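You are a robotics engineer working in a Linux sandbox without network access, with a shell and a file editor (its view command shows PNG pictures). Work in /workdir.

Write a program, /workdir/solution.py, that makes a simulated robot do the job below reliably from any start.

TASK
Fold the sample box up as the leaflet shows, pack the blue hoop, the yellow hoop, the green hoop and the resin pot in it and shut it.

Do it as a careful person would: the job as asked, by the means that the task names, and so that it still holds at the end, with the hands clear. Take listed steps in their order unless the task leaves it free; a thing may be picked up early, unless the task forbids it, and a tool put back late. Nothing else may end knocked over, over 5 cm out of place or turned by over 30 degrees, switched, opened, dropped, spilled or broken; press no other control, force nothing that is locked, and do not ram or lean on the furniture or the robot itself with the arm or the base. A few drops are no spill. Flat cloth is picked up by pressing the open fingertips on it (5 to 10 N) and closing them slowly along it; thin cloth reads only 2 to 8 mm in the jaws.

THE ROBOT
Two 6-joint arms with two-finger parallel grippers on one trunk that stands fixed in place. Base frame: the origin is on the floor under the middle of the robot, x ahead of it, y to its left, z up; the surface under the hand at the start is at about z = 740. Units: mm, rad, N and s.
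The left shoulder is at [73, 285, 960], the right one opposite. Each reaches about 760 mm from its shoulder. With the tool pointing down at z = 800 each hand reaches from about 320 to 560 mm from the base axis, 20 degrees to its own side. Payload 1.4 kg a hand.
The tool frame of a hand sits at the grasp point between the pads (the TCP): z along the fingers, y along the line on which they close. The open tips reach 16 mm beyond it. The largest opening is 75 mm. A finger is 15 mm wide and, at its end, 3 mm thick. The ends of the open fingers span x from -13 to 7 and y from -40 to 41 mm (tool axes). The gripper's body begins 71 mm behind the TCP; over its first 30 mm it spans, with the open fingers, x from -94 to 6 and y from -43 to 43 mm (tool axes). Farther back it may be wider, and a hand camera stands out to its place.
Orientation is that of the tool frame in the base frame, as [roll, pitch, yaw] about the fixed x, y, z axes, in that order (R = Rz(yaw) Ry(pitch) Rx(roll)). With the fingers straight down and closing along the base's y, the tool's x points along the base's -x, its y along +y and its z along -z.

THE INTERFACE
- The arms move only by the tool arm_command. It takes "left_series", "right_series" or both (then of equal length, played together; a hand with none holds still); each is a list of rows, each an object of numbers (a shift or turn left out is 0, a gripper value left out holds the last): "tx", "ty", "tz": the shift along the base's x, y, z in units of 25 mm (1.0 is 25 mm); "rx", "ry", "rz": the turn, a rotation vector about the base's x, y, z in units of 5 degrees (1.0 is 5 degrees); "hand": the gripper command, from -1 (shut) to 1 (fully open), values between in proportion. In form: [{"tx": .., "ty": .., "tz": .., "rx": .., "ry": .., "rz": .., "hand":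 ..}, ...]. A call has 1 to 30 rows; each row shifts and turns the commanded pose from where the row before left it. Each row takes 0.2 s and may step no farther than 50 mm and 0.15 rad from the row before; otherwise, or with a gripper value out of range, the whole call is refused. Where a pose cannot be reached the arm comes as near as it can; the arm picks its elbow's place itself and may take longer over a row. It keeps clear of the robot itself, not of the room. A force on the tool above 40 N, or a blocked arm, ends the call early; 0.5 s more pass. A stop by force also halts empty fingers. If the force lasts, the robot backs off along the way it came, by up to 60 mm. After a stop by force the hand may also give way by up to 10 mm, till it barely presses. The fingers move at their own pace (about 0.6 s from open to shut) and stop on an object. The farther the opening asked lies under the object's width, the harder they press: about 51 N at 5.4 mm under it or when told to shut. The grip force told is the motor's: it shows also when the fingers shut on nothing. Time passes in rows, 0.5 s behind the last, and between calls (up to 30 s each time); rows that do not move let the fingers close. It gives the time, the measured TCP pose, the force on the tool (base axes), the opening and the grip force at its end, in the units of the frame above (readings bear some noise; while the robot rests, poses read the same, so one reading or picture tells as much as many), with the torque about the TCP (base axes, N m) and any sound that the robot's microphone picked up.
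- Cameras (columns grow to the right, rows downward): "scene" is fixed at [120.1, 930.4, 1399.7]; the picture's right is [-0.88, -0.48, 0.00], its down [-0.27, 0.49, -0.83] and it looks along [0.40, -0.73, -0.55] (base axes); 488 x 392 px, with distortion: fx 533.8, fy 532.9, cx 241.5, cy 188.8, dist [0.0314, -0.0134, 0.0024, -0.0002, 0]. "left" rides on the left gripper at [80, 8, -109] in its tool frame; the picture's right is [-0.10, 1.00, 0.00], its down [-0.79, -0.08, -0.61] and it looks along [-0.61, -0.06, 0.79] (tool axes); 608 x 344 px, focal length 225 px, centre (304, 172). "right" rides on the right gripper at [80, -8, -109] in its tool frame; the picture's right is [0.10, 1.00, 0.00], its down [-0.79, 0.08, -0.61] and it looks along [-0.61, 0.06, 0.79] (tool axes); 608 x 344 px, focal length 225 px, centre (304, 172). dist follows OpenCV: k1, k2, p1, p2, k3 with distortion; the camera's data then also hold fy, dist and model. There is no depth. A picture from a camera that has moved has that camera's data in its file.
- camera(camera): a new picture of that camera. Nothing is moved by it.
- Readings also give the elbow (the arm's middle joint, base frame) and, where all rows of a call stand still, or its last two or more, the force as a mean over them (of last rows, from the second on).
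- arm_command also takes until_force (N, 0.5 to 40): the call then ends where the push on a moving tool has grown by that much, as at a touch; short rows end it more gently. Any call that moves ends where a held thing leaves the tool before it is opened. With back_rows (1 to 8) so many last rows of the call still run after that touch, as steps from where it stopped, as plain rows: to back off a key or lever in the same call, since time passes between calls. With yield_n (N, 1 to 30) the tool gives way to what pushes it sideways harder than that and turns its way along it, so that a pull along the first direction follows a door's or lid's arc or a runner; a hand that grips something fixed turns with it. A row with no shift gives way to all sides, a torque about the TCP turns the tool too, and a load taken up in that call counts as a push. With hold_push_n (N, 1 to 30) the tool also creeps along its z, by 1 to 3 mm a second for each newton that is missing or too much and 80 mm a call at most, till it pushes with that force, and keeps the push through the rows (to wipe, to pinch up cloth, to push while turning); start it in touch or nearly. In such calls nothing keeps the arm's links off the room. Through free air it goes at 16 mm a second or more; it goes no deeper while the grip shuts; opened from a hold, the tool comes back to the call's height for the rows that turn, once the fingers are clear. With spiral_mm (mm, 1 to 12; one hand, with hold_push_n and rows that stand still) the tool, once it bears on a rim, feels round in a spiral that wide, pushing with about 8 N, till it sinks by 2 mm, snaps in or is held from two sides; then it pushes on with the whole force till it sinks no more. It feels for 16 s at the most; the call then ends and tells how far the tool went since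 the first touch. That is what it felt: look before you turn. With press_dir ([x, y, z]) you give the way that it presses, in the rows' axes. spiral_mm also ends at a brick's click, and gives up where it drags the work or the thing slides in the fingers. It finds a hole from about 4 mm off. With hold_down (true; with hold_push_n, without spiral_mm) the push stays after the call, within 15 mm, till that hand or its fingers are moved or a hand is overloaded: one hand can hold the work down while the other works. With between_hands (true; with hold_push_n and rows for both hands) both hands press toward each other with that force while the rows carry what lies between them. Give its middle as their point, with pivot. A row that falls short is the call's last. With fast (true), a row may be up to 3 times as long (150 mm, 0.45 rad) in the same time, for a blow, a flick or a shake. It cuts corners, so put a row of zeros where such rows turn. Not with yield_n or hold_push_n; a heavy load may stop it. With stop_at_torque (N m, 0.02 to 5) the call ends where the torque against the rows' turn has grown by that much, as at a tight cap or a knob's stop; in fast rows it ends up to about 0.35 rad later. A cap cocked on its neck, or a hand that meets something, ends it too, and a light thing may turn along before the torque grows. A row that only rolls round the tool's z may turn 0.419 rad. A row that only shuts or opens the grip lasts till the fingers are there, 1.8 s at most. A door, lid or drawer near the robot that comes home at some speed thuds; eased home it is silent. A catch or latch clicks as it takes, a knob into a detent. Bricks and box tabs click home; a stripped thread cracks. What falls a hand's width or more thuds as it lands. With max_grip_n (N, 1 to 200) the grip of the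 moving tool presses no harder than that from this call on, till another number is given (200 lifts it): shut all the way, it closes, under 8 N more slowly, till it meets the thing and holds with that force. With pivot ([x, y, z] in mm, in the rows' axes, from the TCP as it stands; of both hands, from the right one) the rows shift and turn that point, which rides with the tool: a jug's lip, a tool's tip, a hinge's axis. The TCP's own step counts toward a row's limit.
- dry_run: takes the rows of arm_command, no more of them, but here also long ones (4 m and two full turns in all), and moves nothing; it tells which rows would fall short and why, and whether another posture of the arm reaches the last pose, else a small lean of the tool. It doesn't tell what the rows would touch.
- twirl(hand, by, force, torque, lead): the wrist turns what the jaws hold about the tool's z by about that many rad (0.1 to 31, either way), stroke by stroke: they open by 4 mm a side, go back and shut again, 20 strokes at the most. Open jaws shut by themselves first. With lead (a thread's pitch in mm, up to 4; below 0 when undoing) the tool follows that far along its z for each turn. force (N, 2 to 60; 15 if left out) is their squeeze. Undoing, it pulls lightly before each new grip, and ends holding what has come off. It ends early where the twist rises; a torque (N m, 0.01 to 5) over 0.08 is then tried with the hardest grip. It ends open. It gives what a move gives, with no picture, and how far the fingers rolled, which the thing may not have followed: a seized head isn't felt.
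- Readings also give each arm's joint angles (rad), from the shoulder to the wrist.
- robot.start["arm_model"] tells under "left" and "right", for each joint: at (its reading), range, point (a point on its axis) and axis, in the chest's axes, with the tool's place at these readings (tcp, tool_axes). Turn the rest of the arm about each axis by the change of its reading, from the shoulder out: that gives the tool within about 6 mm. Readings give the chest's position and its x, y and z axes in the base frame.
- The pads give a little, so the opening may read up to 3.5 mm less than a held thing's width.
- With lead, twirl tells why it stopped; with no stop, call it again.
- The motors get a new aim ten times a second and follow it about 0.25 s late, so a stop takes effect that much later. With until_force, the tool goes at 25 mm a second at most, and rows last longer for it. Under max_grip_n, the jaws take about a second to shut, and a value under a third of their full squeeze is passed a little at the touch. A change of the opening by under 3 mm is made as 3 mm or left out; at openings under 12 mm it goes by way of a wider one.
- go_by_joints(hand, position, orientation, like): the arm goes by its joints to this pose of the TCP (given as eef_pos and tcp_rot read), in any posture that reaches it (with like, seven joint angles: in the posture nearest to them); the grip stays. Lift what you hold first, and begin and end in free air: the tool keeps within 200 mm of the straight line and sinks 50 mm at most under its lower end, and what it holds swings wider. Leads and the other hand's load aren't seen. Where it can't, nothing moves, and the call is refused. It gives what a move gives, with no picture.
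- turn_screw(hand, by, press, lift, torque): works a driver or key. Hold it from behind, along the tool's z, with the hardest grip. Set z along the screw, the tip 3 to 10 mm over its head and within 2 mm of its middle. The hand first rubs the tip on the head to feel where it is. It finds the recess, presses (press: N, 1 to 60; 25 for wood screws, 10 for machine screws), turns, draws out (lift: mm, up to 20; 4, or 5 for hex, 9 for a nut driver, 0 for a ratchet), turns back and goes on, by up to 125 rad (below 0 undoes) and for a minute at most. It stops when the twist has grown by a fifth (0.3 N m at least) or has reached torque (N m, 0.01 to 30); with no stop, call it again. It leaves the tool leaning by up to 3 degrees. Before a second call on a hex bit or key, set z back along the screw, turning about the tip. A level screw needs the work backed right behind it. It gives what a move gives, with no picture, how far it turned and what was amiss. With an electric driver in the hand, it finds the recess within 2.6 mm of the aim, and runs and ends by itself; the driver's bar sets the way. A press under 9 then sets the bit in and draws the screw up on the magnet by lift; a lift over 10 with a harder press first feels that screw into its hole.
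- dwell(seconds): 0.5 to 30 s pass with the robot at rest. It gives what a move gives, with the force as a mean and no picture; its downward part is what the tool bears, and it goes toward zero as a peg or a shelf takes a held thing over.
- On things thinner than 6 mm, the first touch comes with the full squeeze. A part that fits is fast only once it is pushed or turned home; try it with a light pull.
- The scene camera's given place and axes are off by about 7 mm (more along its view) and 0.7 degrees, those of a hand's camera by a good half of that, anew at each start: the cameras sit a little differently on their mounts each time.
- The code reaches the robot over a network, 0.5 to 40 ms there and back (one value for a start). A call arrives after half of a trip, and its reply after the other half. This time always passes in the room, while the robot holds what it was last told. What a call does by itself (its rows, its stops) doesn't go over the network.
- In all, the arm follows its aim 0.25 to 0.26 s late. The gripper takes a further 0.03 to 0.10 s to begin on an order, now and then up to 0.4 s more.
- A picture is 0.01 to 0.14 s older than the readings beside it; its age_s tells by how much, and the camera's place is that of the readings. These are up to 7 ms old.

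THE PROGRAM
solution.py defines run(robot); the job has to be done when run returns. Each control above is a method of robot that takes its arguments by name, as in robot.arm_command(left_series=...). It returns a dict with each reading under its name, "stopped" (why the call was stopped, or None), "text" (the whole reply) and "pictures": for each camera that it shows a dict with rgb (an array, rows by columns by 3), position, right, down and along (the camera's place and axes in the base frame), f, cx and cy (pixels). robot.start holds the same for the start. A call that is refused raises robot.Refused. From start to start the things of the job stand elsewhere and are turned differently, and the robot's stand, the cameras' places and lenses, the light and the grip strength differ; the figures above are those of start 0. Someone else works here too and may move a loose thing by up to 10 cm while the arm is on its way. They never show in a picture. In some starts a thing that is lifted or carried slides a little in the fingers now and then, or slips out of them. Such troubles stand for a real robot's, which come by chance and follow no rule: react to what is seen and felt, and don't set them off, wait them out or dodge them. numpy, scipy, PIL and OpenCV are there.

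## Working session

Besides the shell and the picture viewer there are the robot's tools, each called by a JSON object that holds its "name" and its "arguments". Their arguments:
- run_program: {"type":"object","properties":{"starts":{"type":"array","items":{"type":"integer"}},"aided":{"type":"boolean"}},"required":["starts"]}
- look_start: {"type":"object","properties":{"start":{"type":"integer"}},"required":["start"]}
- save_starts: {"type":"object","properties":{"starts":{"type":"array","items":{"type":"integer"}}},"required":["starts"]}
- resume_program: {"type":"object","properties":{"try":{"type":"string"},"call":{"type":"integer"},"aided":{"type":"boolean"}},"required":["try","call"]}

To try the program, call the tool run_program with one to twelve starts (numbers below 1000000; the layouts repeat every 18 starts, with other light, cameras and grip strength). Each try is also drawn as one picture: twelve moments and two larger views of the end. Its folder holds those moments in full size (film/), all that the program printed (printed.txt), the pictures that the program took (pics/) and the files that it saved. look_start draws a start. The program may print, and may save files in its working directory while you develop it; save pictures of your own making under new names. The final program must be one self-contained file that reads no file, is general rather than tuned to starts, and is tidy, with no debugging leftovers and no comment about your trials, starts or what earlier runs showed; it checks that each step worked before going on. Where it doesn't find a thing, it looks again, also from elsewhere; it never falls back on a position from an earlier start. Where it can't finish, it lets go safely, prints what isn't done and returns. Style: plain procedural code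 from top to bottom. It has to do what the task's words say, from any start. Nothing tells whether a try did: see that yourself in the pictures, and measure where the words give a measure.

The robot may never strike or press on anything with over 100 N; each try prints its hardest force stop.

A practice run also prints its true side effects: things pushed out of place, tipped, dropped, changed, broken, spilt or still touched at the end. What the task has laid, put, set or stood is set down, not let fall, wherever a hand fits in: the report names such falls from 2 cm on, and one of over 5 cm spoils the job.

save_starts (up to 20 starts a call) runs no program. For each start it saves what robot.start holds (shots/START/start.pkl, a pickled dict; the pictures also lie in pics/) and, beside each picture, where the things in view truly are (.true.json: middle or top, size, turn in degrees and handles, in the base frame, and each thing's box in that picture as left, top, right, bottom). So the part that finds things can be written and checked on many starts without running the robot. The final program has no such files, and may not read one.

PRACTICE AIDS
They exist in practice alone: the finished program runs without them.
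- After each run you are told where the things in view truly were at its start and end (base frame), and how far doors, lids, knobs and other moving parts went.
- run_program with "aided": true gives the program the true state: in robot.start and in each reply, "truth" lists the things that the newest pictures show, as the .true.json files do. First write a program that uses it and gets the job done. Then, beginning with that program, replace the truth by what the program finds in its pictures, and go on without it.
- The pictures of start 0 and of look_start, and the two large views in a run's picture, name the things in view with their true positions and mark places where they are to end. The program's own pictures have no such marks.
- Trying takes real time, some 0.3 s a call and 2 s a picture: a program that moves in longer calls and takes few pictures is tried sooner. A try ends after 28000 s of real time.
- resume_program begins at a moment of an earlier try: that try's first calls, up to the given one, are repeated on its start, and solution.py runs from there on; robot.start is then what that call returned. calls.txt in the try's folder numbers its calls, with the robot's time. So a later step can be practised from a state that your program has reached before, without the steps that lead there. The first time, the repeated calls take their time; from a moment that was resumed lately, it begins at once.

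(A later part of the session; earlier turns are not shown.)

```bash
cd /workdir && cat src/p7.py src/p9.py; cat src/p4.py
```

```text
# ---------------------------------------------------------------- shutting

def lid_point(angle, reach, inward=0):
    """A point of the lid, which has come up by the angle together with the back wall."""
    wall = np.interp(angle, (0, 65, 104), (0, 50, 90))
    return vec(69, 0, CARD / 2) + 48.4 * ray(U, wall) + reach * ray(U, angle) + inward * ray(U, angle + 90)


def lifting_way(flip, slant, top):
    """The way in which the lid is lifted by its pinched flap."""
    flap = state['angles']['lid flap']
    return [(lid_point(angle, 128) + 18 * ray(U, angle + flap), across(flip, slant, angle + flap - 90))
            for angle in np.linspace(0, top, 6)]


def lid_push(flip, slant, v, angle, clear=0):
    """The waypoint in which the shut fingers push the lid over: at first by its edge, then by its face."""
    axes, inward = across(flip, slant, np.interp(angle, (20, 110, 180), (-32, -26, -20))), ray(U, angle + 90)
    if angle < 75:
        edge = lid_point(angle, 128, -CARD / 2) + V * v
        return edge + 20 * axes[:, 2] + U * (overhang(axes, -U) + 5 + clear), axes
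    reach = np.interp(angle, (95, 150), (104, 75))
    return lid_point(angle, reach, -CARD / 2 - overhang(axes, inward) - clear) + V * v, axes


def flap_push(flip, slant, v, angle, flap, clear=0):
    """The waypoint with the lower of two open fingers on the flap's face and the upper one over the lid."""
    axes, inward = across(flip, slant, 45), ray(U, angle + flap + 90)
    finger = lid_point(angle, 128) + 23 * ray(U, angle + flap) - inward * (CARD / 2 + clear) + V * v
    return finger + axes[:, 1] * flip * 15, axes, ray(U, angle - 180) * max(0, flap - 54) * .045


def plan_shutting():
    """The stances of the right hand at the flap and of the left one behind the lid, its lifting way and the hold."""
    def front_way(*stance):
        return [flap_push(*stance, *step) for step in ((150, 54, 10), (156, 112), (169, 106))]

    _, _, front, way = choose(['right'], [(1, -1), range(-30, 31, 10), (-25, 0, 25)], front_way,
                              lambda flip, slant, v: abs(slant) * .3 + abs(v) * .2, opening=29)
    _, _, behind, way = choose(['left'], [(1, -1), range(-30, 31, 10), (-30, 0, 30)],
                               lambda *stance: [lid_push(*stance, angle) for angle in (12, 47, 80, 120, 152, 180)],
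                               lambda flip, slant, v: abs(slant) * .3 + abs(v) * .1,
                               avoid=obstacles(room_taken('right', way, 29)))
    lifting = choose(['left'], [(1, -1), range(-20, 21, 10), (60, 70, 80)], lifting_way,
                     lambda flip, slant, top: abs(slant) * .3 + 80 - top, opening=30)[3]
    swept = [lid_point(angle, 128) + ray(U, angle + 56) * reach + V * v
             for angle in (100, 110, 120) for reach in (0, 20, 39) for v in range(-75, 76, 15)]
    things = [(*to_base(place + UP * 10, DOWN)[0], THINGS[name] / 2 - 15) for name, place in state['things'].items()]
    hold = holding_pose('right', [vec(u, v, CARD) for u in (-25, -10, 5) for v in (-8, 8)],
                        np.vstack([room_taken('left', lifting + way[:4], 30), *things]), swept)[1]
    return front, behind, lifting, hold


def lift_lid(way):
    """Lifts the flat lid by its flap, so that it stays far enough off the table for a finger to get under it."""
    tip, axes = way[0]
    go('left', [(tip - axes[:, 2] * 45, axes), (tip, axes)], step=15, settle=True)
    grip('left', 0, 10)
    go('left', way[1:], step=15)
    go('left', way[4:1:-1], step=15)
    tip, axes = aim_of('left')
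    go('left', [(tip, axes, ZERO, 30), (tip, axes), (tip - axes[:, 2] * 50, axes)], max_grip_n=200)


def swing_lid(behind, start):
    """Pushes the lid over from behind until it leans over the box."""
    angles = [angle for angle in (12, 30, 47, 65, 80, 95, 110, 120) if angle >= start]
    tip, axes = lid_push(*behind, angles[0], 25)
    travel('left', vec(tip[0] + 20, tip[1], max(130, tip[2] + 40)), axes, 0)
    go('left', [(tip, axes)], settle=True)
    go('left', [lid_push(*behind, angle) for angle in angles], step=12)


def tuck_flap(front, behind):
    """Bends the flap in behind the front wall, with the left hand as a stop at the back wall, and lowers the lid."""
    tip, axes = where('right')
    go('right', [(tip + UP * 5, axes), (vec(tip[0] - 40, tip[1], 70), axes), (vec(-130, tip[1], 80), axes)], step=15)
    tip, slanted, _ = flap_push(*front, 150, 54, 10)
    travel('right', tip - U * 50, slanted, 29)
    on_lid, axes = lid_push(*behind, 152)
    go('left', [lid_push(*behind, angle) for angle in (130, 140, 152)], step=8)
    go('right', [(tip, slanted)], step=10, settle=True)
    go('right', [flap_push(*front, *step) for step in ((152, 59), (156, 62))], step=6)
    stop = vec(68.4 + overhang(axes, -U), on_lid[1], 42)
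    go('left', [(on_lid + UP * 8, axes), (vec(92, stop[1], 75), axes), (stop + U * 14, axes)])
    go('left', [(stop, axes)], step=4)
    for steps in ([(156, flap) for flap in (70, 80, 90, 100, 112)], ((160, 110), (163, 109), (166, 108), (169, 106))):
        way = [flap_push(*front, *step) for step in steps]
        drive({'left': [(stop, axes, -point[2]) for point in way], 'right': way}, step=12)
    drive({'left': [(stop + U * 14, axes)], 'right': [way[-1][:2]]}, step=4)
    go('left', [(vec(92, stop[1], 85), axes), lid_push(*behind, 168, 20)])
    go('left', [lid_push(*behind, 168)], step=6)
    go('right', [(way[-1][0] - slanted[:, 2] * back, slanted) for back in (15, 70)], step=10)
    go('left', [lid_push(*behind, angle) for angle in (174, 181)], step=4, until_force=12)
    let_go('left', 120)


def shut_lid():
    front, behind, lifting, (tip, axes) = plan_shutting()
    park('right')
    hover('left', lifting[0][0] - lifting[0][1][:, 2] * 50, lifting[0][1], 30, 90)
    observe('left')
    press('right', tip, axes, 14, 90)
    lift_lid(lifting)
    swing_lid(behind, 12)
    tuck_flap(front, behind)
    expect({'back wall': 90, 'lid': 90})
    view_from_above('left', V * 90, 300)
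    observe('left')


# ---------------------------------------------------------------- the job

def begin(robot):
    state.update(robot=robot, reply=robot.start, locked={}, white={}, angles=dict(FLAT), doubtful=[], things={},
                 errors={hand: np.zeros(15) for hand in HANDS})
    set_box(400, 100, 0)
    for hand in HANDS:
        restart(hand)


# ---------------------------------------------------------------- sliding the box

def rim_points():
    poses = panel_poses(state['angles'])
    return np.vstack([poses[name][0] + points @ poses[name][1].T for name, (points, _) in RIMS.items()])


def route(*places):
    """Places (x, y, yaw) in small steps from where the box is through the given ones."""
    stops = [box_pose()]
    for place in places:
        stops += list(np.linspace(stops[-1], place, 2 + int((abs(place - stops[-1]) / (25, 25, 10)).max()))[1:])
    return stops


def board_gap(place, points):
    """How far these points of the box are from the board with the box at this place."""
    x, y, yaw = state['board']
    local = (vec(place[0] - x, place[1] - y, 0) + points @ spin(UP * place[2]).T) @ spin(UP * yaw)
    return np.linalg.norm(np.maximum(abs(local) - BOARD, 0)[:, :2], axis=1).min()


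def clear_route(nearest, *places):
    """The route through places (x, yaw), at the least y from the nearest on that keeps the box off the board."""
    points = rim_points()
    room = min(18, board_gap(box_pose(), points) - 1)
    for y in range(nearest, 300, 5):
        stops = route(*[vec(x, y, yaw) for x, yaw in places])
        if min(board_gap(stop, points) for stop in stops) >= room:
            return stops
    raise RuntimeError('there is no room to slide the box')


def carry(stops):
    """Pinches a side wall and slides the box along a route."""
    def pinch_way(side, u, flip, slant):
        tip, axes = vec(u, side * (86.5 + splay), 29), spin(V * slant) @ axes_of(V * flip)
        way = [(shift + turn @ tip, turn @ axes) for shift, turn in moves]
        return [(tip + UP * 50, axes), *way, (way[-1][0] + UP * 50, way[-1][1])]

    splay = 20 * max(0, cos(min(state['angles'][side + ' side'] for side in HANDS)))
    moves = [(to_box(vec(x, y, TABLE), DOWN)[0], spin(UP * (yaw - stops[0][2]))) for x, y, yaw in stops]
    _, hand, _, way = choose(HANDS, [(1, -1), (-25, 0, 25), (1, -1), range(-30, 31, 10)], pinch_way,
                             lambda side, u, flip, slant: abs(slant) * .3 + abs(u) * .1, opening=36)
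    park(OTHER[hand])
    hover(hand, *way[0], 40 + splay)
    go(hand, way[1:2], step=15)
    grip(hand, 0, 15)
    go(hand, way[2:-1], step=20, turn=7, settle=True)
    grip(hand, 36 + splay)
    go(hand, way[-1:])
    set_box(*stops[-1])
    view_from_above(hand, U * 30, 330)
    observe(hand)


def slide_box(nearest, *places):
    """Brings the box to the last of the places (x, yaw), by way of the others while it has yet to turn."""
    for _ in range(4):
        stops = clear_route(nearest, *(places if abs(box_pose()[2] - places[-1][1]) > 25 else places[-1:]))
        if (abs(stops[-1] - stops[0]) < (12, 20, 5)).all():
            return
        carry(stops)
    raise RuntimeError('the box could not be brought within reach')


def bring_front_within_reach():
    state['first x'] = box_pose()[0]
    slide_box(70, (max(415, state['first x'] - 55), -20))


def bring_lid_within_reach():
    near = max(280, state['first x'] - 70)
    slide_box(-20, (near, 10), (near, 70), (max(365, state['first x'] - 80), 90))


# ---------------------------------------------------------------- holding

def pressing_pose(hand, spots, costs, avoid):
    """The cost and the pose with which the shut fingers best press down on one of the spots."""
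    costs = costs + .5 * (90 - lean(ATTITUDES[:, 2] @ STIFF_LINE))
    some = np.argsort(costs)[:5000:2]
    tips, axes = np.repeat(spots, len(some), 0), np.tile(ATTITUDES[some], (len(spots), 1, 1))
    cost, index = cheapest(hand, tips[:, None] + vec(ZERO, UP * 30), axes[:, None], np.tile(costs[some], len(spots)),
                           avoid, margin=.2, room=30)
    return cost, (tips[index] + UP * overhang(axes[index], -UP), axes[index])


def holding_pose(hand, spots, avoid, swept=()):
    """The same for holding the box down, clear of its walls and of the points through which they swing."""
    walls = [(*to_base(point, DOWN)[0], -8) for point in (*rim_points()[::2], *swept) if point[2] > 30]
    return pressing_pose(hand, spots, 0, obstacles(avoid, *walls))


def press(hand, tip, axes, force, height=75):
    """Sets the shut fingers on a spot and leaves them pressing there."""
    hover(hand, tip, axes, 0, height)
    touch(hand, tip, axes)
    go(hand, [(*aim_of(hand), -UP * force)])


def hold_box(plan, spots, swept=()):
    """Picks the hand for a piece of work, brings it over its first pose and holds the box with the other.

    For a hand, the plan gives the cost, poses that it passes, and details, which are returned with the hand.
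    """
    choices = []
    for hand in HANDS:
        cost, poses, details = plan(hand)
        poses = [(poses[0][0] * (1, 1, 0) + UP * 75, poses[0][1]), *poses]
        if cost < 500:
            more, hold = holding_pose(OTHER[hand], spots, room_taken(hand, poses, 56), swept)
            choices.append((cost + more, hand, poses[0], details, hold))
    cost, hand, first, details, hold = min(choices, key=lambda choice: choice[0], default=[np.inf] * 5)
    if cost > 500:
        raise RuntimeError('the box is out of reach')
    park(OTHER[hand])
    hover(hand, *first, 50)
    press(OTHER[hand], *hold, 18)
    return hand, details


def release_and_look(hand, target):
    let_go(OTHER[hand])
    view_from_above(hand, target, 290)
    observe(hand)


# ---------------------------------------------------------------- the sides

def overbend_way(side, start, goal, flip, slant):
    """The way in which the shut fingers push a side wall over and down, inward."""
    way, out = [], V * side
    for angle in (start - 15, *np.linspace(start, goal, 14)):
        roll, inward = np.interp(angle, (70, 135), (-32, 0)), ray(out, angle + 90)
        axes = axes_of(flip * ray(out, roll), ray(out, roll - 90)) @ spin(-V * slant)
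        tip = out * 86.5 + UP * CARD / 2 + 38 * ray(out, angle) - inward * (CARD / 2 + overhang(axes, inward))
        way.append((tip, axes, inward * np.interp(angle, (start, 135, 150), (0, 3, 18))))
    return [(way[0][0] - way[0][1][:, 2] * 45, way[0][1])] + way


def plan_overbend(hand, *aim):
    cost, _, _, way = choose([hand], [(1, -1), range(-15, 36, 5)], lambda *stance: overbend_way(*aim, *stance),
                             lambda flip, slant: abs(slant - 10) * .4)
    return cost, way[::3], way


def set_sides_upright():
    """Bends each side so far over that it springs back to upright."""
    for side, sign in SIDE.items():
        name, ears, goals = side + ' side', [f'{side} {end} ear' for end in ('front', 'back')], [161, 163, 165]
        while state['angles'][name] < 78:
            if not goals:
                raise RuntimeError(f'the {name} does not stay upright')
            fold(name, 132, 55)
            aim = sign, state['angles'][name], goals.pop(0)
            hand, way = hold_box(lambda hand: plan_overbend(hand, *aim),
                                 [vec(u, -sign * v, CARD) for u in (-35, 0, 35) for v in (0, 25, 50)])
            expect({name: 85, **dict.fromkeys(ears, -36)})
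            go(hand, way[:2], step=15, settle=True, opening=0)
            for part in (way[2:11], way[11:]):
                go(hand, part, step=5)
            if where(hand)[0][2] < way[-1][0][2] - 9:
                let_go(hand)
            else:
                go(hand, [point[:2] for point in way[-2::-1]], step=9)
            release_and_look(hand, V * sign * 40)


# ---------------------------------------------------------------- the ears

def ear_frame(side, end, angle):
    """With a side at this angle: its ear's foot, and the ways up its crease, on along the side and inward."""
    return vec(end * 65.7, side * 86.5, CARD / 2), ray(V * side, angle), U * end, ray(V * side, angle + 90)


def twist_way(side, end, start, flip, slant, stop):
    """The way in which an ear, pinched by its faces, is turned inward with its side held upright."""
    way = []
    for angle in np.linspace(start, stop, 9):
        foot, up, flat, inward = ear_frame(side, end, np.interp(angle, (-5, 20), (90, 84)))
        out = flat * cos(angle) + inward * sin(angle)
        axes = spin(np.cross(out, up) * slant) @ axes_of(flip * np.cross(up, out), -up)
        way.append((foot + 22 * up + out * (38 + .3 * slant + 5 * axes[:, 0] @ out), axes))
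    return way


def sweep_point(side, end, flip, slant, angle, opening, clear=0):
    """The waypoint with one open finger on the back of an ear and the other inside the side wall."""
    wall = 91 if clear < 0 else np.interp(angle, (20, 60, 120, 165), (84, 78, 80, 91))
    foot, up, flat, inward = ear_frame(side, end, wall)
    axes = spin(np.cross(U, up) * slant) @ axes_of(flip * inward, -up)
    blade = vec(*[(x, y * flip, -back) for back in (0, 15 / cos(slant)) for x in (-4.5 - .95 * back, 4)
                  for y in (-1, 1 + .2 * back)]) @ axes.T
    blade -= np.outer(blade @ up, up)
    out, normal = flat * cos(angle) + inward * sin(angle), inward * cos(angle) - flat * sin(angle)
    weights = np.exp(blade @ (normal - .5 * out * (angle < 45)) / 2)
    contact = weights @ blade / weights.sum()
    tip = foot + 30 * up + 38 * out - contact - normal * (CARD / 2 + clear + ((blade - contact) @ normal).max())
    push = normal * angle / 50 if angle <= 120 else -flat * 3 * sin(angle)
    return tip - inward * (opening / 2 + 1), axes, push * (clear == 0), opening


def plan_ear(hand, start, side, end):
    def trial(*stance):
        way = [sweep_point(side, end, *stance, angle, 56) for angle in (0, 90, 160)]
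        return way + [(way[0][0] + UP * 45, way[0][1])]

    twisting, _, _, twist = choose([hand], [(start, start + 13), (1, -1), range(-20, 31, 5), (45, 60, 75, 90)],
                                   lambda *options: twist_way(side, end, *options),
                                   lambda first, flip, slant, stop: abs(slant) * .3 + (first - stop + 130) * .4,
                                   opening=56)
    sweeping, _, stance, sweep = choose([hand], [(1, -1), range(-10, 36, 5)], trial,
                                        lambda flip, slant: abs(slant - (24 if end < 0 else 10)) * .5, opening=56)
    if start > 8:
        return sweeping, sweep, (None, stance)
    return twisting + sweeping, twist[::2] + sweep + [(twist[-4][0] + UP * 55, twist[-4][1])], (twist, stance)


def twist_ear(hand, way):
    tip, axes = way[0]
    go(hand, [(tip - axes[:, 2] * 42, axes), (tip, axes)], step=15, settle=True, opening=56)
    grip(hand, 0, 25)
    go(hand, way[1:] + way[-2:-5:-1], step=6)
    grip(hand, 40)
    go(hand, [(way[-4][0] + UP * 55, way[-4][1])])


def sweep_ear(hand, side, *stance):
    stance = side, *stance
    tip, axes = sweep_point(*stance, 0, 56, 3)[:2]
    hover(hand, tip - axes[:, 2] * 40, axes, 56)
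    go(hand, [(tip - axes[:, 2] * 35, axes), (tip, axes)], step=15, settle=True)
    go(hand, [sweep_point(*stance, angle, 56) for angle in range(15, 106, 15)], step=6)
    go(hand, [sweep_point(*stance, *step) for step in ((120, 45), (135, 36), (150, 27), (165, 17), (172, 12))], step=4)
    way = [sweep_point(*stance, *step, -.1) for step in ((150, 25), (135, 33), (120, 39), (100, 44), (70, 44))]
    go(hand, way, step=6)
    middle = way[0][0] * (.5, 0, 1)
    go(hand, [(way[-1][0] + UP * 30, axes), (middle + V * side * 76 + UP * 30, axes), (middle + V * side * 76, axes)], step=15)
    go(hand, [(middle + V * side * v, axes) for v in (58, 72)], step=3)
    go(hand, [(middle + V * side * 72 + UP * 45, axes)], step=15)


def fold_ears():
    for (side, sign), (end, way) in itertools.product(SIDE.items(), (('back', 1), ('front', -1))):
        name, tries = f'{side} {end} ear', 0
        while state['angles'][name] < 72:
            tries += 1
            if tries > 4:
                raise RuntimeError(f'the {name} does not stay folded')
            spots = [vec(-way * u, -sign * v, CARD) for u in (0, 35, 93) for v in (-15, 20, 50)
                     if u < 60 or not state['locked']]
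            hand, (twist, stance) = hold_box(lambda hand: plan_ear(hand, state['angles'][name], sign, way), spots)
            expect({name: 86})
            if twist:
                twist_ear(hand, twist)
            sweep_ear(hand, sign, way, *stance)
            release_and_look(hand, vec(way * 50, sign * 30, 0))
```

```bash
cd /workdir && cat lg.sh; ./lg.sh 091_start0 655 720 230 | cut -c1-230; ls runs/091_start0 runs/091_start0/film
```

```text
#!/bin/bash
# lg.sh RUN from to
awk -v a=$2 -v b=$3 '{n=$1+0; if(n>0)c=n; if(c>=a&&c<=b)print}' $(ls -d /workdir/runs/$1* | head -1)/log.txt | sed -E 's/<[a-z_]+:[0-9]+//; s/ (l|r)be=(8[0-9]|9[0-3])//g; s/ +/ /g; s/\[ /[/g; s/\. / /g; s/\.\]/]/g' | cut -c1-${4:-200}
655 LOOK r observe:868 True 220 1.00 [352.1 -30.3 86.3] err [0.5 -0.7 0.5]
SAVED pack call 655 06:37 1158s [352.1 -30.3 86.3] fw=90 iw=99 lfe=90 lw=96 ls=89 lf=56 rfe=90 rw=93 rs=91 wt=80
CHOOSE plan_shutting:1554 0 right (1, 0, 0)
CHOOSE plan_shutting:1556 0 left (1, 0, 0)
CHOOSE plan_shutting:1560 23 left (1, -10, 60)
656 1162s travel:328 R 20 [-302.4 32.5 190 ] e [2.6 -3.8 0.6] F [1 -2 1] o74.8 g0 | fw=90 iw=99 lfe=90 lw=96 ls=89 lf=56 rfe=90 rw=93 rs=91 wt=80 tab(-61.5,1.2) 
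657 1164s travel:328 L 6 [284 8.7 90 ] e [5.4 1.1 -1.6] F [1 -0 1] o29.6 g0 | fw=90 iw=99 lfe=90 lw=96 ls=89 lf=56 rfe=90 rw=93 rs=91 wt=80 tab(-61.5,1.2) 
658 LOOK l observe:868 True 206 0.98 [347.8 -25.8 85.4] err [-3.7 3.9 -0.4]
659 1167s travel:328 R 9 [-10 8 90] e [-2.9 2.9 -0.6] F [-0 -0 2] o0.0 g39 | fw=90 iw=99 lfe=90 lw=96 ls=89 lf=56 rfe=90 rw=93 rs=91 wt=80 tab(-61.5,1.2) 
660 1168s touch:352 R 6 [-10 8 11.8] e [2.5 0.1 0.6] F [1 -0 1] o0.0 g39 | fw=90 iw=99 lfe=90 lw=96 ls=89 lf=56 rfe=90 rw=93 rs=91 wt=80 tab(-61.5,1.2) 
661 1170s touch:353 R 5 [-10 8 -2.2] e [3.7 -0.3 3.5] F [-1 0 3] o0.0 g39 | fw=90 iw=99 lfe=90 lw=96 ls=89 lf=56 rfe=90 rw=93 rs=91 wt=80 tab(-61.5,1.2) 
662 1172s press:1118 R 4 [-10 8 1.3] e [2 0.3 -2.9] F [-2 -1 16] o0.0 g39 | fw=90 iw=99 lfe=90 lw=96 ls=89 lf=56 rfe=90 rw=93 rs=91 wt=80 tab(-61.5,1.2) 
663 1173s lift_lid:1573 L 7 [255.7 0 16.1] e [-1.3 0.8 1.9] F [0 -1 0] o29.6 g0 r [-1 0 15] | fw=90 iw=99 lfe=90 lw=96 ls=89 lf=56 rfe=90 rw=93 rs=91 wt=80 tab(-61.5,1.2) 
664 1176s grip:207 L 1 [255.7 0 16.1] e [-1.2 -2 1.1] F [-0 1 1] o2.6 g19 r [-1 -0 15] | fw=90 iw=99 lfe=90 lw=96 ls=89 lf=55 rfe=90 rw=93 rs=91 wt=80 tab(-61.5,1.2) 
665 1179s lift_lid:1575 L 15 [158.9 -0 163.5] e [0.9 -5.4 -0.4] F [2 -1 -2] o2.6 g19 r [-1 1 14] | bw=45 fw=90 iw=99 lfe=90 lw=96 ls=89 l=13 lf=58 rfe=90 rw=93 rs=91 wt=80 tab(-61.5,1.2) 
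666 1181s lift_lid:1576 L 9 [235.3 -0 86.5] e [-0.3 -2.2 0.7] F [-1 -1 1] o2.6 g19 r [-1 1 13] | bw=20 fw=90 iw=99 lfe=90 lw=96 ls=89 l=2 lf=57 rfe=90 rw=93 rs=91 wt=80 tab(-61.5,1.2) 
667 1183s lift_lid:1578 L 4 [244.7 8.7 134.8] e [-0.4 -4.8 -0 ] F [-0 0 -0] o29.6 g0 r [-2 -1 14] | bw=16 fw=90 iw=99 lfe=90 lw=96 ls=89 lf=56 rfe=90 rw=93 rs=91 wt=80 tab(-61.5,1.2) 
668 1184s travel:328 L 4 [283.4 0 130 ] e [1.5 -2.3 -0.7] F [-1 2 0] o0.0 g40 r [-1 -0 13] | bw=16 fw=90 iw=99 lfe=90 lw=96 ls=89 lf=56 rfe=90 rw=93 rs=91 wt=80 tab(-61.5,1.2) 
669 1186s swing_lid:1586 L 5 [263.4 0 17.4] e [-1.5 2.7 0.9] F [1 0 1] o0.0 g39 r [-0 1 13] | bw=16 fw=90 iw=99 lfe=90 lw=96 ls=89 lf=56 rfe=90 rw=93 rs=91 wt=80 tab(-61.5,1.2) 
670 1192s swing_lid:1587 L 30 [32.3 0 135.4] e [3.8 -1.5 -0.8] F [2 1 1] o0.0 g39 r [-0 1 14] | bw=90 fw=90 iw=99 lfe=90 lw=96 ls=89 l=20 lf=56 rfe=90 rw=93 rs=91 wt=80 tab(-61.5,1.2) 
671 1193s swing_lid:1587 L 1 [25.8 0 129.7] e [4.1 -1.5 -0.8] F [3 2 1] o0.0 g40 r [0 -0 13] | bw=90 fw=90 iw=99 lfe=90 lw=96 ls=89 l=25 lf=56 rfe=90 rw=93 rs=91 wt=80 tab(-61.5,1.2) 
672 1197s tuck_flap:1593 R 16 [-130 8.2 80 ] e [0.9 -1.3 -0.6] F [0 -0 -1] o0.0 g39 | bw=75 fw=90 iw=99 lfe=90 lw=96 ls=89 l=13 lf=56 rfe=90 rw=93 rs=91 wt=80 tab(-61.5,1.2) 
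673 1198s travel:328 R 3 [-106.9 0 125.5] e [-1.2 -2.4 -2.2] F [-1 0 -0] o29.0 g0 | bw=75 fw=90 iw=99 lfe=90 lw=96 ls=89 l=13 lf=56 rfe=90 rw=93 rs=91 wt=80 tab(-61.5,1.2) 
674 1200s tuck_flap:1597 L 8 [3.5 -0 86.4] e [3 -3 -0.7] F [2 1 1] o0.0 g39 | bw=84 fw=90 iw=99 lfe=90 lw=96 ls=89 l=13 lf=56 rfe=90 rw=93 rs=91 wt=80 tab(-61.5,1.2) 
675 1202s tuck_flap:1598 R 5 [-56.9 -0 125.5] e [1.1 0.1 0.3] F [-1 1 0] o29.0 g0 | bw=78 fw=90 iw=99 lfe=90 lw=96 ls=89 l=13 lf=56 rfe=90 rw=93 rs=91 wt=80 tab(-61.5,1.2) 
676 1203s tuck_flap:1599 R 5 [-56.3 -0 99.4] e [0.2 -0.4 -0.7] F [-1 -0 2] o29.0 g0 | bw=78 fw=90 iw=99 lfe=90 lw=96 ls=89 l=13 lf=56 rfe=90 rw=93 rs=91 wt=80 tab(-61.5,1.2) 
677 1205s tuck_flap:1601 L 7 [84.2 -0 42 ] e [1.7 0.3 1 ] F [0 0 1] o0.0 g40 r [1 -0 1] | bw=41 fw=90 iw=99 lfe=90 lw=96 ls=89 l=9 lf=57 rfe=90 rw=93 rs=91 wt=80 tab(-61.5,1.2) 
678 1207s tuck_flap:1602 L 4 [70.2 0 42 ] e [1.7 -3.4 0 ] F [2 1 2] o0.0 g39 r [0 0 0] | bw=41 fw=90 iw=99 lfe=90 lw=96 ls=89 l=9 lf=57 rfe=90 rw=93 rs=91 wt=80 tab(-61.5,1.2) 
679 1208s tuck_flap:1605 L 5 [70.2 0 42 ] e [-3.9 -6.1 1.9] F [1 1 0] o0.0 g40 R 5 [-39.5 0 89.5] e [2.7 -0.9 1 ] F [-0 1 0] o29.0 g0 | bw=42 fw=90 iw=99 lfe=90 lw=96 ls=89 l=9 lf=57 rfe=90 rw=93 rs=91 wt=80 tab(-61.5,1.2) 
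680 1210s tuck_flap:1605 L 4 [70.2 0 42 ] e [-4 -5 0.9] F [-0 -2 1] o0.0 g39 R 4 [-45.4 -0 61.8] e [2 -0.5 0.9] F [-0 -0 1] o29.0 g0 | bw=41 fw=90 iw=99 lfe=90 lw=96 ls=89 l=9 lf=57 rfe=90 rw=93 rs=91 wt=80 tab(-61.5,1.2) 
681 1211s tuck_flap:1606 L 4 [84.2 -0 42 ] e [-0.8 -4.1 -0.7] F [1 1 -1] o0.0 g39 R 4 [-45.4 -0 61.8] e [1.3 -1.5 0 ] F [-0 1 1] o29.0 g0 | bw=41 fw=90 iw=99 lfe=90 lw=96 ls=89 l=8 lf=57 rfe=90 rw=93 rs=91 wt=80 tab(-61.5,1.2) 
682 1212s tuck_flap:1607 L 6 [0.2 0 86.6] e [0.8 -2.6 1.5] F [2 2 3] o0.0 g39 | bw=61 fw=90 iw=99 lfe=90 lw=96 ls=89 l=14 lf=60 rfe=90 rw=93 rs=91 wt=80 tab(-61.5,1.2) 
683 1214s tuck_flap:1608 L 4 [-4 -0 67.1] e [-0.3 -0.8 2.7] F [2 -0 5] o0.0 g39 | bw=31 fw=90 iw=99 lfe=90 lw=96 ls=89 l=53 lf=74 rfe=90 rw=93 rs=91 wt=80 tab(-61.5,1.2) 
684 1216s tuck_flap:1609 R 8 [-94.9 0 111.3] e [1.3 -0.9 0.7] F [0 -0 -1] o29.0 g0 | bw=30 fw=90 iw=99 lfe=90 lw=96 ls=89 l=54 lf=74 rfe=90 rw=93 rs=91 wt=80 tab(-61.6,1.2) 
685 1218s tuck_flap:1610 L 5 [-6 0 50.6] e [1.5 -0.4 2 ] F [3 -0 5] o0.0 g39 | bw=8 fw=90 iw=99 lfe=90 lw=96 ls=89 l=80 lf=72 rfe=90 rw=93 rs=91 wt=80 tab(-61.6,1.2) 
686 1219s let_go:360 L 6 [-4.5 -0.4 120 ] e [1.8 -3.2 -0.4] F [-0 -0 -1] o0.0 g39 | bw=37 fw=90 iw=99 lfe=90 lw=96 ls=89 l=46 lf=57 rfe=90 rw=93 rs=91 wt=80 tab(-61.6,1.2) 
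687 1221s travel:328 R 8 [-307.1 23.2 190 ] e [2 -2.8 -0.4] F [-1 0 -2] o29.0 g0 | bw=37 fw=90 iw=99 lfe=90 lw=96 ls=89 l=45 lf=57 rfe=90 rw=93 rs=91 wt=80 tab(-61.6,1.2) 
688 1223s travel:328 L 6 [14.9 69.6 155.6] e [-0.5 -0.9 0.2] F [-0 -1 -0] o75.0 g0 | bw=44 fw=90 iw=99 lfe=90 lw=96 ls=89 l=45 lf=57 rfe=90 rw=93 rs=91 wt=80 tab(-61.6,1.2) 
689 LOOK l observe:868 False 128 0.60 [347.8 -25.8 85.4] err [9.7 121.8 -6.4] bw=90/44 l=90/45
SAVED shut_lid call 689 06:40 1223s [338.1 -147.6 91.8] bw=44 fw=90 iw=99 lfe=90 lw=96 ls=89 l=45 lf=57 rfe=90 rw=93 rs=91 wt=80
runs/091_start0:
box_used.py
calls.txt
film
film.png
log.txt
look655.pkl
look658.pkl
look689.pkl
pack.pkl
pics
printed.txt
shut_lid.pkl
solution.py
spot653.pkl

runs/091_start0/film:
00_984s.png
01_984s.png
02_1037s.png
03_1037s.png
04_1092s.png
05_1092s.png
06_1151s.png
07_1151s.png
08_1213s.png
09_1213s.png
10_1223s.png
11_1223s.png
```

```bash
cd /workdir && cat src/p3.py; sed -n 1,25p src/p5.py; sed -n 1,110p src/p2.py
```

```text
# ---------------------------------------------------------------- folding a flat panel up

def rest_angle(angle):
    """The angle to which a crease springs back after a fold to this one."""
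    return .583 * (angle - 14.6)


def panel_length(name):
    _, crease, out, corners = PANELS[name]
    return ((corners - crease) @ out).max() + (panel_length('inner wall') if name == 'wall top' else 0)


def compass_pose(name, stance, inset, opening, roll, press=0, height=0):
    """The waypoint with the inner fingertip inset from a panel's crease and the hand rolled inward about it."""
    (_, crease, out, _), (side, slant, offset) = PANELS[name], stance
    inner = crease - out * inset + np.cross(UP, out) * offset + UP * (CARD / 2 + height + 2 * sin(max(roll, 0)))
    axes = axes_of(side * ray(out, roll), ray(out, roll - 90)) @ spin(-V * slant)
    tip = inner + ray(out, roll) * opening / 2 - axes[:, 0] * 4 * np.sign(slant)
    return tip, axes, np.r_[-UP * press, np.cross(inner - tip, -UP * press) * np.interp(roll, (-2, 4), (.3, 1))]


def compass_arc(length, inset, start, goal, most=38):
    """Rows of (panel's angle, hand's roll, opening) in which the outer finger takes a panel toward the goal."""
    rows, roll, half = [], np.interp(start, (40, 55), (-2.6, 3)), CARD / 2
    for angle in np.arange(start, max(start + 5, goal) + .1):
        x, z = inset + length * cos(angle), length * sin(angle) - half
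        if not rows:
            depth = z * cos(roll) - x * sin(roll)
        sticking = (np.arctan2(z, x) - np.arcsin(min(1, depth / np.hypot(x, z)))) / DEG
        on_face = np.arctan2(.68 * length * sin(angle) - half * cos(angle) - half,
                             inset + .68 * length * cos(angle) + half * sin(angle)) / DEG
        if sticking > most and angle - most < 55:
            break
        if rows and angle < 100:
            roll = min(most, max(roll, sticking, min(roll + 2, angle - 60)))
        elif rows:
            roll = min(most, np.clip(on_face, roll - 1, roll + 1))
        edge = x * cos(roll) + z * sin(roll)
        if edge < 3:
            break
        rows.append((angle, roll, edge + half * sin(angle - roll) if angle < 90 + roll else
                     (inset * sin(angle) + half * (1 + cos(angle))) / sin(angle - roll)))
    return vec(*rows)


def compass_plan(name, goal):
    """The inset and the arc of the next pass over a panel."""
    length, start = panel_length(name), max(0, state['angles'][name])
    inset = min(length + 6, 67 - length * cos(start)) if start > 10 else 7
    return inset, compass_arc(length, inset, start, min(goal, 82 if start < 30 else 132 if inset < length - 9 else 180))


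def compass_pass(hand, name, stance, inset, arc):
    """Presses the inner fingertip on the card while the outer finger folds the panel, and lets it spring back."""
    def pose(opening, roll, press=0):
        return compass_pose(name, stance, inset, opening, roll, press, height)

    def bite(angle, roll):
        return np.interp(angle - roll, (50, 65), (1, 0))

    (start, roll, opening), height, slack = arc[0], 0, 0
    rest = max(start, rest_angle(arc[-1, 0]))
    expect({name: rest})
    wide = min(75, opening + 9)
    tip, axes, _ = pose(wide, roll)
    travel(hand, tip - axes[:, 2] * 55, axes, wide)
    height = touch(hand, tip, axes)
    if height > 6:
        return let_go(hand)
    go(hand, [pose(wide, roll, 13)])
    if start < 45:
        go(hand, [pose(opening + 2, roll, 13)], opening=25, max_grip_n=10)
        slack = grip(hand, 25, 10) - opening
    pace = np.maximum(abs(np.diff(arc[:, 1])) / np.where(arc[1:, 1] < 3, 1.2, 3.5), abs(np.diff(arc[:, 2])) / 3.1)
    pace = np.r_[0, np.cumsum(pace)]
    rows = vec(*[np.interp(np.linspace(0, pace[-1], int(pace[-1]) + 2), pace, column) for column in arc.T]).T
    for part in np.array_split(rows, min(len(rows), max(3, len(rows) // 6))):
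        way = [(*pose(opening + slack * bite(angle, roll), roll, 19), opening + (slack - 3) * bite(angle, roll))
               for angle, roll, opening in part]
        go(hand, way, step=9, max_grip_n=10 if part[0, 0] - part[0, 1] < 55 else 22)
        if bite(*part[-1, :2]) == 1:
            slack = opening_of(hand) - part[-1, 2]
    back = [(opening + slack * bite(angle, roll), roll) for angle, roll, opening in rows[::-1] if angle > rest + 3]
    go(hand, [(*pose(opening, roll, 12), opening) for opening, roll in back], step=9, max_grip_n=200)
    wide = min(75, back[-1][0] + 8)
    tip, axes, push = pose(wide, back[-1][1], 6)
    go(hand, [(tip, axes, push, wide), (tip - axes[:, 2] * 5, axes), (tip - axes[:, 2] * 50, axes)], step=12)


def fold(name, goal, enough):
    """Folds a panel in passes as far as the goal, until it stays at an angle that is enough."""
    def trial(*stance):
        return [compass_pose(name, stance, *pose) for pose in
                ((7, 65, -2.5), (20, 55, 38), (45, 25, 38), (7, 65, 0, 0, 72), (70, 75, 5, 0, 145))]

    offsets = (0,) if name == 'wall top' or 'wing' in name else (-30, 0, 30)
    if state['angles'][name] >= enough:
        return
    _, hand, stance, _ = choose(HANDS, [(1, -1), range(-15, 36, 5), offsets], trial,
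                                lambda side, slant, offset: abs(slant - 14) * .4 + abs(offset) * .2, opening=70)
    park(OTHER[hand])
    for _ in range(9):
        hover(hand, *compass_pose(name, stance, 70, 75, 5)[:2], 75, 150)
        observe(hand)
        if state['angles'][name] >= enough:
            return
        compass_pass(hand, name, stance, *compass_plan(name, goal))
    raise RuntimeError(f'the {name} does not stay up')


def raise_sides():
    for side in HANDS:
        fold(side + ' side', 132, 58)


def raise_wings_and_flap():
    for side in HANDS:
        fold(side + ' lid wing', 176, 89)
    fold('lid flap', 110, 47)


# ---------------------------------------------------------------- the front wall

def across(flip, slant, tilt):
    """Tool axes that close along u, with the fingers slanted toward v and then tilted toward u."""
    return spin(-V * tilt) @ spin(U * slant) @ axes_of(U * flip)


def inner_wall_point(front, total, reach):
    """A point of the inner wall, which stands at the total angle while the front wall is at its own."""
    return (vec(-69.1, 0, CARD / 2) + 47.9 * ray(-U, front) + 6.8 * ray(-U, min(total - 8, front + 75))
            + reach * ray(-U, total))


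def roll_way(start, end):
    """The way in which one finger lifts the inner wall and the front wall, and both close over them.

    The hand is so slanted that its body lies on the wall's crest when the fingertips are near the floor.
    """
    def edge(front, total, clear=0):
        point = inner_wall_point(front, total, 50.5) + V * 50 * end
        return point + depth * axes[:, 2] - U * (overhang(axes, U) + .2 * depth + 1 + clear)

    axes = across(end, 22 * end, 24)


# ---------------------------------------------------------------- the box

CARD = 2.8


def mirrored(*half):
    return [*half, *[(u, -v) for u, v in reversed(half)]]


def lay_out_panels():
    """Each panel's parent, a point of its crease, the way out from there and its outline in the flat blank."""
    panels = {
        'floor': (None, (0, 0), U, mirrored((-69.1, 86.5), (69, 86.5))),
        'front wall': ('floor', (-69.1, 0), -U, mirrored((-117, 87.5), (-69.1, 87.5))),
        'wall top': ('front wall', (-117, 0), -U, mirrored((-123.8, 83.5), (-117, 83.5))),
        'inner wall': ('wall top', (-123.8, 0), -U, mirrored((-171.3, 80.7), (-123.8, 83.5))),
        'back wall': ('floor', (69, 0), U, mirrored((69, 87), (117.4, 87))),
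        'lid': ('back wall', (117.4, 0), U, mirrored((117.4, 83), (245.4, 83))),
        'lid flap': ('lid', (245.4, 0), U, mirrored((245.4, 77), (284.2, 65)))}
    for side, s in SIDE.items():
        for name, parent, crease, out, outline in (
                ('tab', 'inner wall', (-171.3, 0), -U, ((-171.3, 29), (-174.3, 31), (-174.3, 64), (-171.3, 66))),
                ('side', 'floor', (0, 86.5), V * s, ((-67, 86.5), (-67, 135), (67, 135), (67, 86.5))),
                ('front ear', side + ' side', (-65.7, 0), -U,
                 ((-65.7, 90), (-126, 90), (-126, 122.5), (-104.5, 133), (-65.7, 133))),
                ('back ear', side + ' side', (65.7, 0), U,
                 ((65.7, 90), (120.7, 90), (120.7, 122.5), (101, 133), (65.7, 133))),
                ('lid wing', 'lid', (195, 81.7), V * s,
                 ((124, 81.7), (125.5, 92), (130, 98.5), (145, 110.5), (166, 122), (222.5, 122), (237.5, 81.7)))):
            panels[f'{side} {name}'] = (parent, vec(*crease) * (1, s), out, vec(*outline) * (1, s))
    return {name: (parent, vec(*crease, CARD / 2), out, vec(*[(u, v, CARD / 2) for u, v in outline]))
            for name, (parent, crease, out, outline) in panels.items()}


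def rim_of(corners):
    """Points every 4 mm round a polygon, and the rim's direction at each, which is zero at the corners."""
    points, directions = [], []
    for start, end in zip(corners, np.roll(corners, -1, 0)):
        shares = np.linspace(0, 1, 1 + int(np.linalg.norm(end - start) / 4), endpoint=False)[:, None]
        points.append(start + (end - start) * shares)
        directions.append(unit(end - start) * (shares > 0))
    return np.vstack(points), np.vstack(directions)


PANELS = lay_out_panels()
RIMS = {name: rim_of(panel[3]) for name, panel in PANELS.items()}
FLAT = dict.fromkeys(PANELS, 0.)
FRONT = ('front wall', 'wall top', 'inner wall')
LOCKED = dict.fromkeys((*FRONT, 'left side', 'right side', 'left front ear', 'right front ear'), 90.)


def lineage(name):
    return [] if name is None else [name] + lineage(PANELS[name][0])


def panel_poses(angles):
    """For each panel, the shift and the turn that take it from the flat blank to its folded place."""
    poses = {None: (ZERO, np.eye(3))}
    for name, (parent, crease, out, _) in PANELS.items():
        shift, turn = poses[parent]
        folded = turn @ spin(np.cross(out, UP) * angles[name])
        poses[name] = (shift + turn @ crease - folded @ crease, folded)
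    return poses


def set_box(x, y, yaw):
    state['box'] = (vec(x, y, TABLE), spin(UP * yaw))


def box_pose():
    origin, frame = state['box']
    return vec(origin[0], origin[1], np.arctan2(frame[1, 0], frame[0, 0]) / DEG)


# ---------------------------------------------------------------- seeing

def prepare(camera, picture):
    """A picture with its camera's pose and with maps of its light and of where it shows card (1) or none (-1)."""
    rgb, focal, centre = picture['rgb'], picture['f'], vec(picture['cx'], picture['cy'])
    if 'dist' in picture:
        lens = vec((focal, 0, centre[0]), (0, picture['fy'], centre[1]), (0, 0, 1))
        rgb = cv2.undistort(rgb, lens, vec(*picture['dist']), None, lens * vec(1, focal / picture['fy'], 1))
    axes = spin(spin_of(vec(picture['right'], picture['down'], picture['along']).T))
    view = {'focal': focal, 'centre': centre, 'pose': (vec(*picture['position']), axes)}
    if camera in HANDS:
        tool = axes @ CAMERA_AXES[camera].T
        view['joints'] = inverse(camera, view['pose'][0] - tool @ CAMERA_PLACE[camera], tool)
        view['pose'] = true_camera(camera, view['joints'], state['errors'][camera])
    rgb = cv2.GaussianBlur(rgb.astype(np.float32), (0, 0), .7)
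    if camera not in state['white']:
        state['white'][camera] = np.median(rgb[rgb[..., 2] >= np.percentile(rgb[..., 2], 85)], 0)
    rgb = view['rgb'] = rgb / state['white'][camera]
    light = view['light'] = rgb.mean(2)
    tint = view['tint'] = (rgb[..., 0] - rgb[..., 2]) / (3 * light + .15)
    card = np.clip((tint - .055) / .035, -1, 1)
    view['card'] = card * (light > np.where(card > 0, .15, .42)) * (tint < .22)
    return view


def take(camera):
    return prepare(camera, state['robot'].camera(camera=camera)['pictures'][camera])


def project(view, pose, points):
    """The pixels of points for a camera of this pose; those behind it lie far outside the picture."""
    local = (points - pose[0]) @ pose[1]
    return view['centre'] + view['focal'] * local[..., :2] / np.maximum(local[..., 2:], 5)
```

```bash
cd /workdir && ./lg.sh 089_start0 634 720 260 | sed -E 's/fw=90 iw=[0-9]+ //; s/ (l|r)fe=9[01]//g; s/ wt=[0-9]+ tab\([^)]*\)//' | cut -c1-200; grep -n "def shut_lid" -A32 runs/089_start0/box_used.py | head -60; grep -n "def swing_lid" -A22 runs/089_start0/box_used.py
```

```text
634 SPOT pack:1511 0.38 blue [35.7 31.1] e[13.6 -2.1] yellow [33 -35.9] e[16.1 -2 ] green [-10.7 33.4] e[13.7 -3.2] resin [-9 -38] e[15 -3]
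SAVED pack call 634 06:20 1124s [352.8 -35.1 85.6] lw=96 ls=89 lf=56 rw=93 rs=91 wt=80
CHOOSE plan_shutting:1558 0 right (1, 0, 0)
CHOOSE plan_shutting:1561 47 left (1, -20, 70)
CHOOSE plan_shutting:1563 0 left (1, 0, 0)
635 1128s travel:328 R 17 [-298.1 30.2 190 ] e [-2.3 -0.3 1.8] F [-0 -3 0] o75.0 g0 | lw=96 ls=89 lf=56 rw=93 rs=91 
636 1131s travel:328 L 8 [281 17.1 90 ] e [4 2.1 -0.8] F [-1 1 1] o30.0 g0 | lw=96 ls=89 lf=56 rw=93 rs=91 
637 LOOK l observe:868 True 186 1.00 [348.6 -29 85.1] err [-4 3.7 -0.7]
638 1133s travel:328 R 9 [-56 0 90] e [-4.1 3.6 -1.2] F [-0 -0 1] o0.0 g36 | lw=96 ls=89 lf=56 rw=93 rs=91 
639 1134s touch:352 R 3 [-56 0 57] e [2 0.6 1.4] F [-0 1 1] o0.0 g35 | lw=96 ls=89 lf=56 rw=93 rs=91 
640 1136s touch:353 R 5 [-56 0 43] e [2 -0.8 0.7] F [-1 0 1] o0.0 g36 | lw=96 ls=89 lf=56 rw=93 rs=91 
641 1137s press:1118 R 4 [-56 0 43] e [0.1 -1.6 -3.4] F [0 0 15] o0.0 g36 | lw=96 ls=89 lf=56 rw=93 rs=91 
642 1139s lift_lid:1572 L 7 [255.3 -0 16.5] e [0.6 -1.1 0.4] F [-0 1 1] o30.0 g0 r [-1 0 14] | lw=96 ls=89 lf=56 rw=93 rs=91 
643 1142s grip:207 L 1 [255.3 -0 16.5] e [-0.3 -4.4 0.8] F [1 1 4] o2.8 g12 r [-0 0 14] | lw=96 ls=89 lf=56 rw=93 rs=91 
644 1147s lift_lid:1574 L 24 [228.7 -0 97.2] e [1 -0.9 0.9] F [-1 -1 1] o2.8 g12 r [1 0 12] | lw=96 ls=89 l=2 lf=59 rw=93 rs=91 
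645 1149s lift_lid:1576 L 4 [233 17.1 144 ] e [-1.4 -5.9 0.9] F [0 1 -0] o29.6 g0 r [1 1 12] | lw=96 ls=89 lf=56 rw=93 rs=91 
646 1150s travel:328 L 6 [263.4 -0 127.4] e [2.5 -3.7 -1.4] F [-0 2 -1] o0.0 g39 r [-0 0 13] | lw=96 ls=89 lf=56 rw=93 rs=91 
647 1152s swing_lid:1584 L 5 [263.4 -0 17.4] e [-2.6 2.1 2.4] F [0 0 0] o0.0 g39 r [0 0 12] | lw=96 ls=89 lf=56 rw=93 rs=91 
648 1158s swing_lid:1585 L 30 [33.7 0 133.1] e [3.5 0 -1.4] F [2 3 1] o0.0 g39 r [0 -0 12] | bw=90 lw=96 ls=89 l=20 lf=56 rw=93 rs=91 
649 1160s swing_lid:1585 L 4 [12.8 -0 99.5] e [-1 -0.5 2 ] F [2 2 2] o0.0 g40 r [2 -0 12] | bw=90 lw=96 ls=89 l=47 lf=56 rw=93 rs=91 
650 1163s tuck_flap:1594 R 15 [-83.6 0 125.3] e [0.5 -2.7 -0.9] F [-1 1 -1] o32.0 g0 | bw=90 lw=96 ls=89 l=47 lf=56 rw=93 rs=91 
651 1164s tuck_flap:1597 L 3 [3.5 0 86.4] e [-1.6 -1.1 1 ] F [1 3 1] o0.0 g40 | bw=90 lw=96 ls=89 l=60 lf=56 rw=93 rs=91 
652 1167s tuck_flap:1598 R 10 [-57.6 -0 98.6] e [-0.5 -1.8 -1.3] F [-0 0 2] o32.0 g0 | bw=90 lw=96 ls=89 l=65 lf=67 rw=93 rs=91 
653 1169s tuck_flap:1600 L 7 [84.2 0 42 ] e [0.6 -0.5 -0.4] F [0 -0 -0] o0.0 g39 r [1 0 2] | bw=90 lw=96 ls=89 l=65 lf=67 rw=93 rs=91 
654 1170s tuck_flap:1601 L 4 [70.2 -0 42 ] e [-0.4 -3 -0.8] F [1 0 0] o0.0 g39 r [1 1 1] | bw=90 lw=96 ls=89 l=65 lf=67 rw=93 rs=91 
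655 1172s together:1591 L 5 [70.2 -0 42 ] e [-0.1 -3.8 -1.1] F [4 2 1] o0.0 g39 R 5 [-38.6 -0 87.6] e [-1.3 -0.7 -1.8] F [-4 1 2] o32.2 g2 | bw=89 lw=96 ls=89 l=65 lf=108 rw=93 rs=91 
656 1173s together:1591 L 3 [70.2 -0 42 ] e [0.1 -3.6 -1 ] F [3 0 2] o0.0 g40 R 3 [-44 0 66.4] e [-0.9 -0.2 -1 ] F [-4 -0 2] o32.2 g1 | bw=88 lw=96 ls=89 l=76 lf=104 rw=93 rs=91 
657 1175s together:1591 L 6 [70.2 -0 42 ] e [-0.4 -5.8 -1.4] F [0 1 0] o0.0 g40 R 6 [-89 0 101.4] e [1.9 -2.7 0.1] F [-0 -1 -2] o32.0 g0 | bw=59 lw=96 ls=89 l=40 lf=59 rw=93 rs=91 
658 1176s tuck_flap:1606 L 7 [3.5 0 94.4] e [1.4 -1 -1.3] F [2 2 -0] o0.0 g39 | bw=73 lw=96 ls=89 l=45 lf=58 rw=93 rs=91 
659 1180s tuck_flap:1607 L 13 [-6 -0 51.9] e [4 3.6 20.2] F [15 -2 36] o0.0 g39 | bw=74 lbe=94 lw=94 ls=89 l=58 lf=54 rw=93 rs=91 
660 1181s let_go:360 L 5 [-2 3.6 120 ] e [-0.4 -2 -0.8] F [-0 1 -1] o0.0 g40 | bw=67 lw=94 ls=89 l=48 lf=56 rw=93 rs=91 
661 1183s travel:328 R 8 [-304.1 22.9 190 ] e [2.6 -5.2 -0.9] F [0 1 -1] o32.0 g0 | bw=67 lw=94 ls=89 l=48 lf=56 rw=93 rs=91 
662 1186s travel:328 L 9 [17.7 -17.6 155.7] e [-0.6 0.7 1 ] F [2 2 0] o75.0 g0 | bw=63 lw=94 ls=89 l=48 lf=56 rw=93 rs=91 
663 LOOK l observe:868 True 120 0.75 [348.3 -69.5 82.7] err [-0 19.1 -0.1] bw=89/63 l=29/48
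SAVED shut_lid call 663 06:23 1186s [348.3 -69.5 82.7] bw=63 lw=94 ls=89 l=48 lf=56 rw=93 rs=91 wt=80
1611:def shut_lid():
1612-    front, lifting, behind = plan_shutting()
1613-    park('right')
1614-    hover('left', lifting[0][0] - lifting[0][1][:, 2] * 50, lifting[0][1], 30, 90)
1615-    observe('left')
1616-    press('right', *crest_pose(*front), 14, 90)
1617-    lift_lid(lifting)
1618-    swing_lid(behind, 12)
1619-    tuck_flap(front, behind)
1620-    expect({'back wall': 90, 'lid': 90})
1621-    view_from_above('left', ZERO, 300)
1622-    observe('left')
1623-
1624-
1625-# ---------------------------------------------------------------- the job
1626-
1627-def begin(robot):
1628-    state.update(robot=robot, reply=robot.start, locked={}, white={}, angles=dict(FLAT), doubtful=[], things={},
1629-                 errors={hand: np.zeros(15) for hand in HANDS})
1630-    set_box(400, 100, 0)
1631-    for hand in HANDS:
1632-        restart(hand)
1579:def swing_lid(behind, start):
1580-    """Pushes the lid over from behind until it hangs over the box."""
1581-    way = [lid_push(*behind, angle) for angle in (12, 30, 47, 65, 80, 95, 110, 125, 140) if angle >= start]
1582-    tip, axes = way[0]
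1583-    travel('left', tip + vec(25, 0, 110), axes, 0)
1584-    go('left', [(tip + U * 25, axes)], settle=True)
1585-    go('left', way, step=12)
1586-
1587-
1588-def tuck_flap(front, behind):
1589-    """Bends the flap in behind the front wall, with the left hand as a stop at the back wall, and lowers the lid."""
1590-    def together(way):
1591-        drive({'left': [(stop, axes, -point[2]) for point in way], 'right': way}, step=12)
1592-
1593-    crest, slanted = crest_pose(*front)
1594-    go('right', [(where('right')[0] + UP * 5, slanted), (crest + vec(-40, 0, 25), slanted),
1595-                 (flap_push(*front, 150, 54, 10)[0] - U * 25, slanted, ZERO, 32)], step=10, max_grip_n=200)
1596-    on_lid, axes = lid_push(*behind, 152)
1597-    go('left', [(on_lid, axes)], step=8)
1598-    go('right', [flap_push(*front, *step) for step in ((150, 54, 10), (152, 59), (156, 62))], step=6)
1599-    stop = vec(68.4 + overhang(axes, -U), on_lid[1], 42)
1600-    go('left', [(on_lid + UP * 8, axes), (vec(92, stop[1], 75), axes), (stop + U * 14, axes)])
1601-    go('left', [(stop, axes)], step=4)
```

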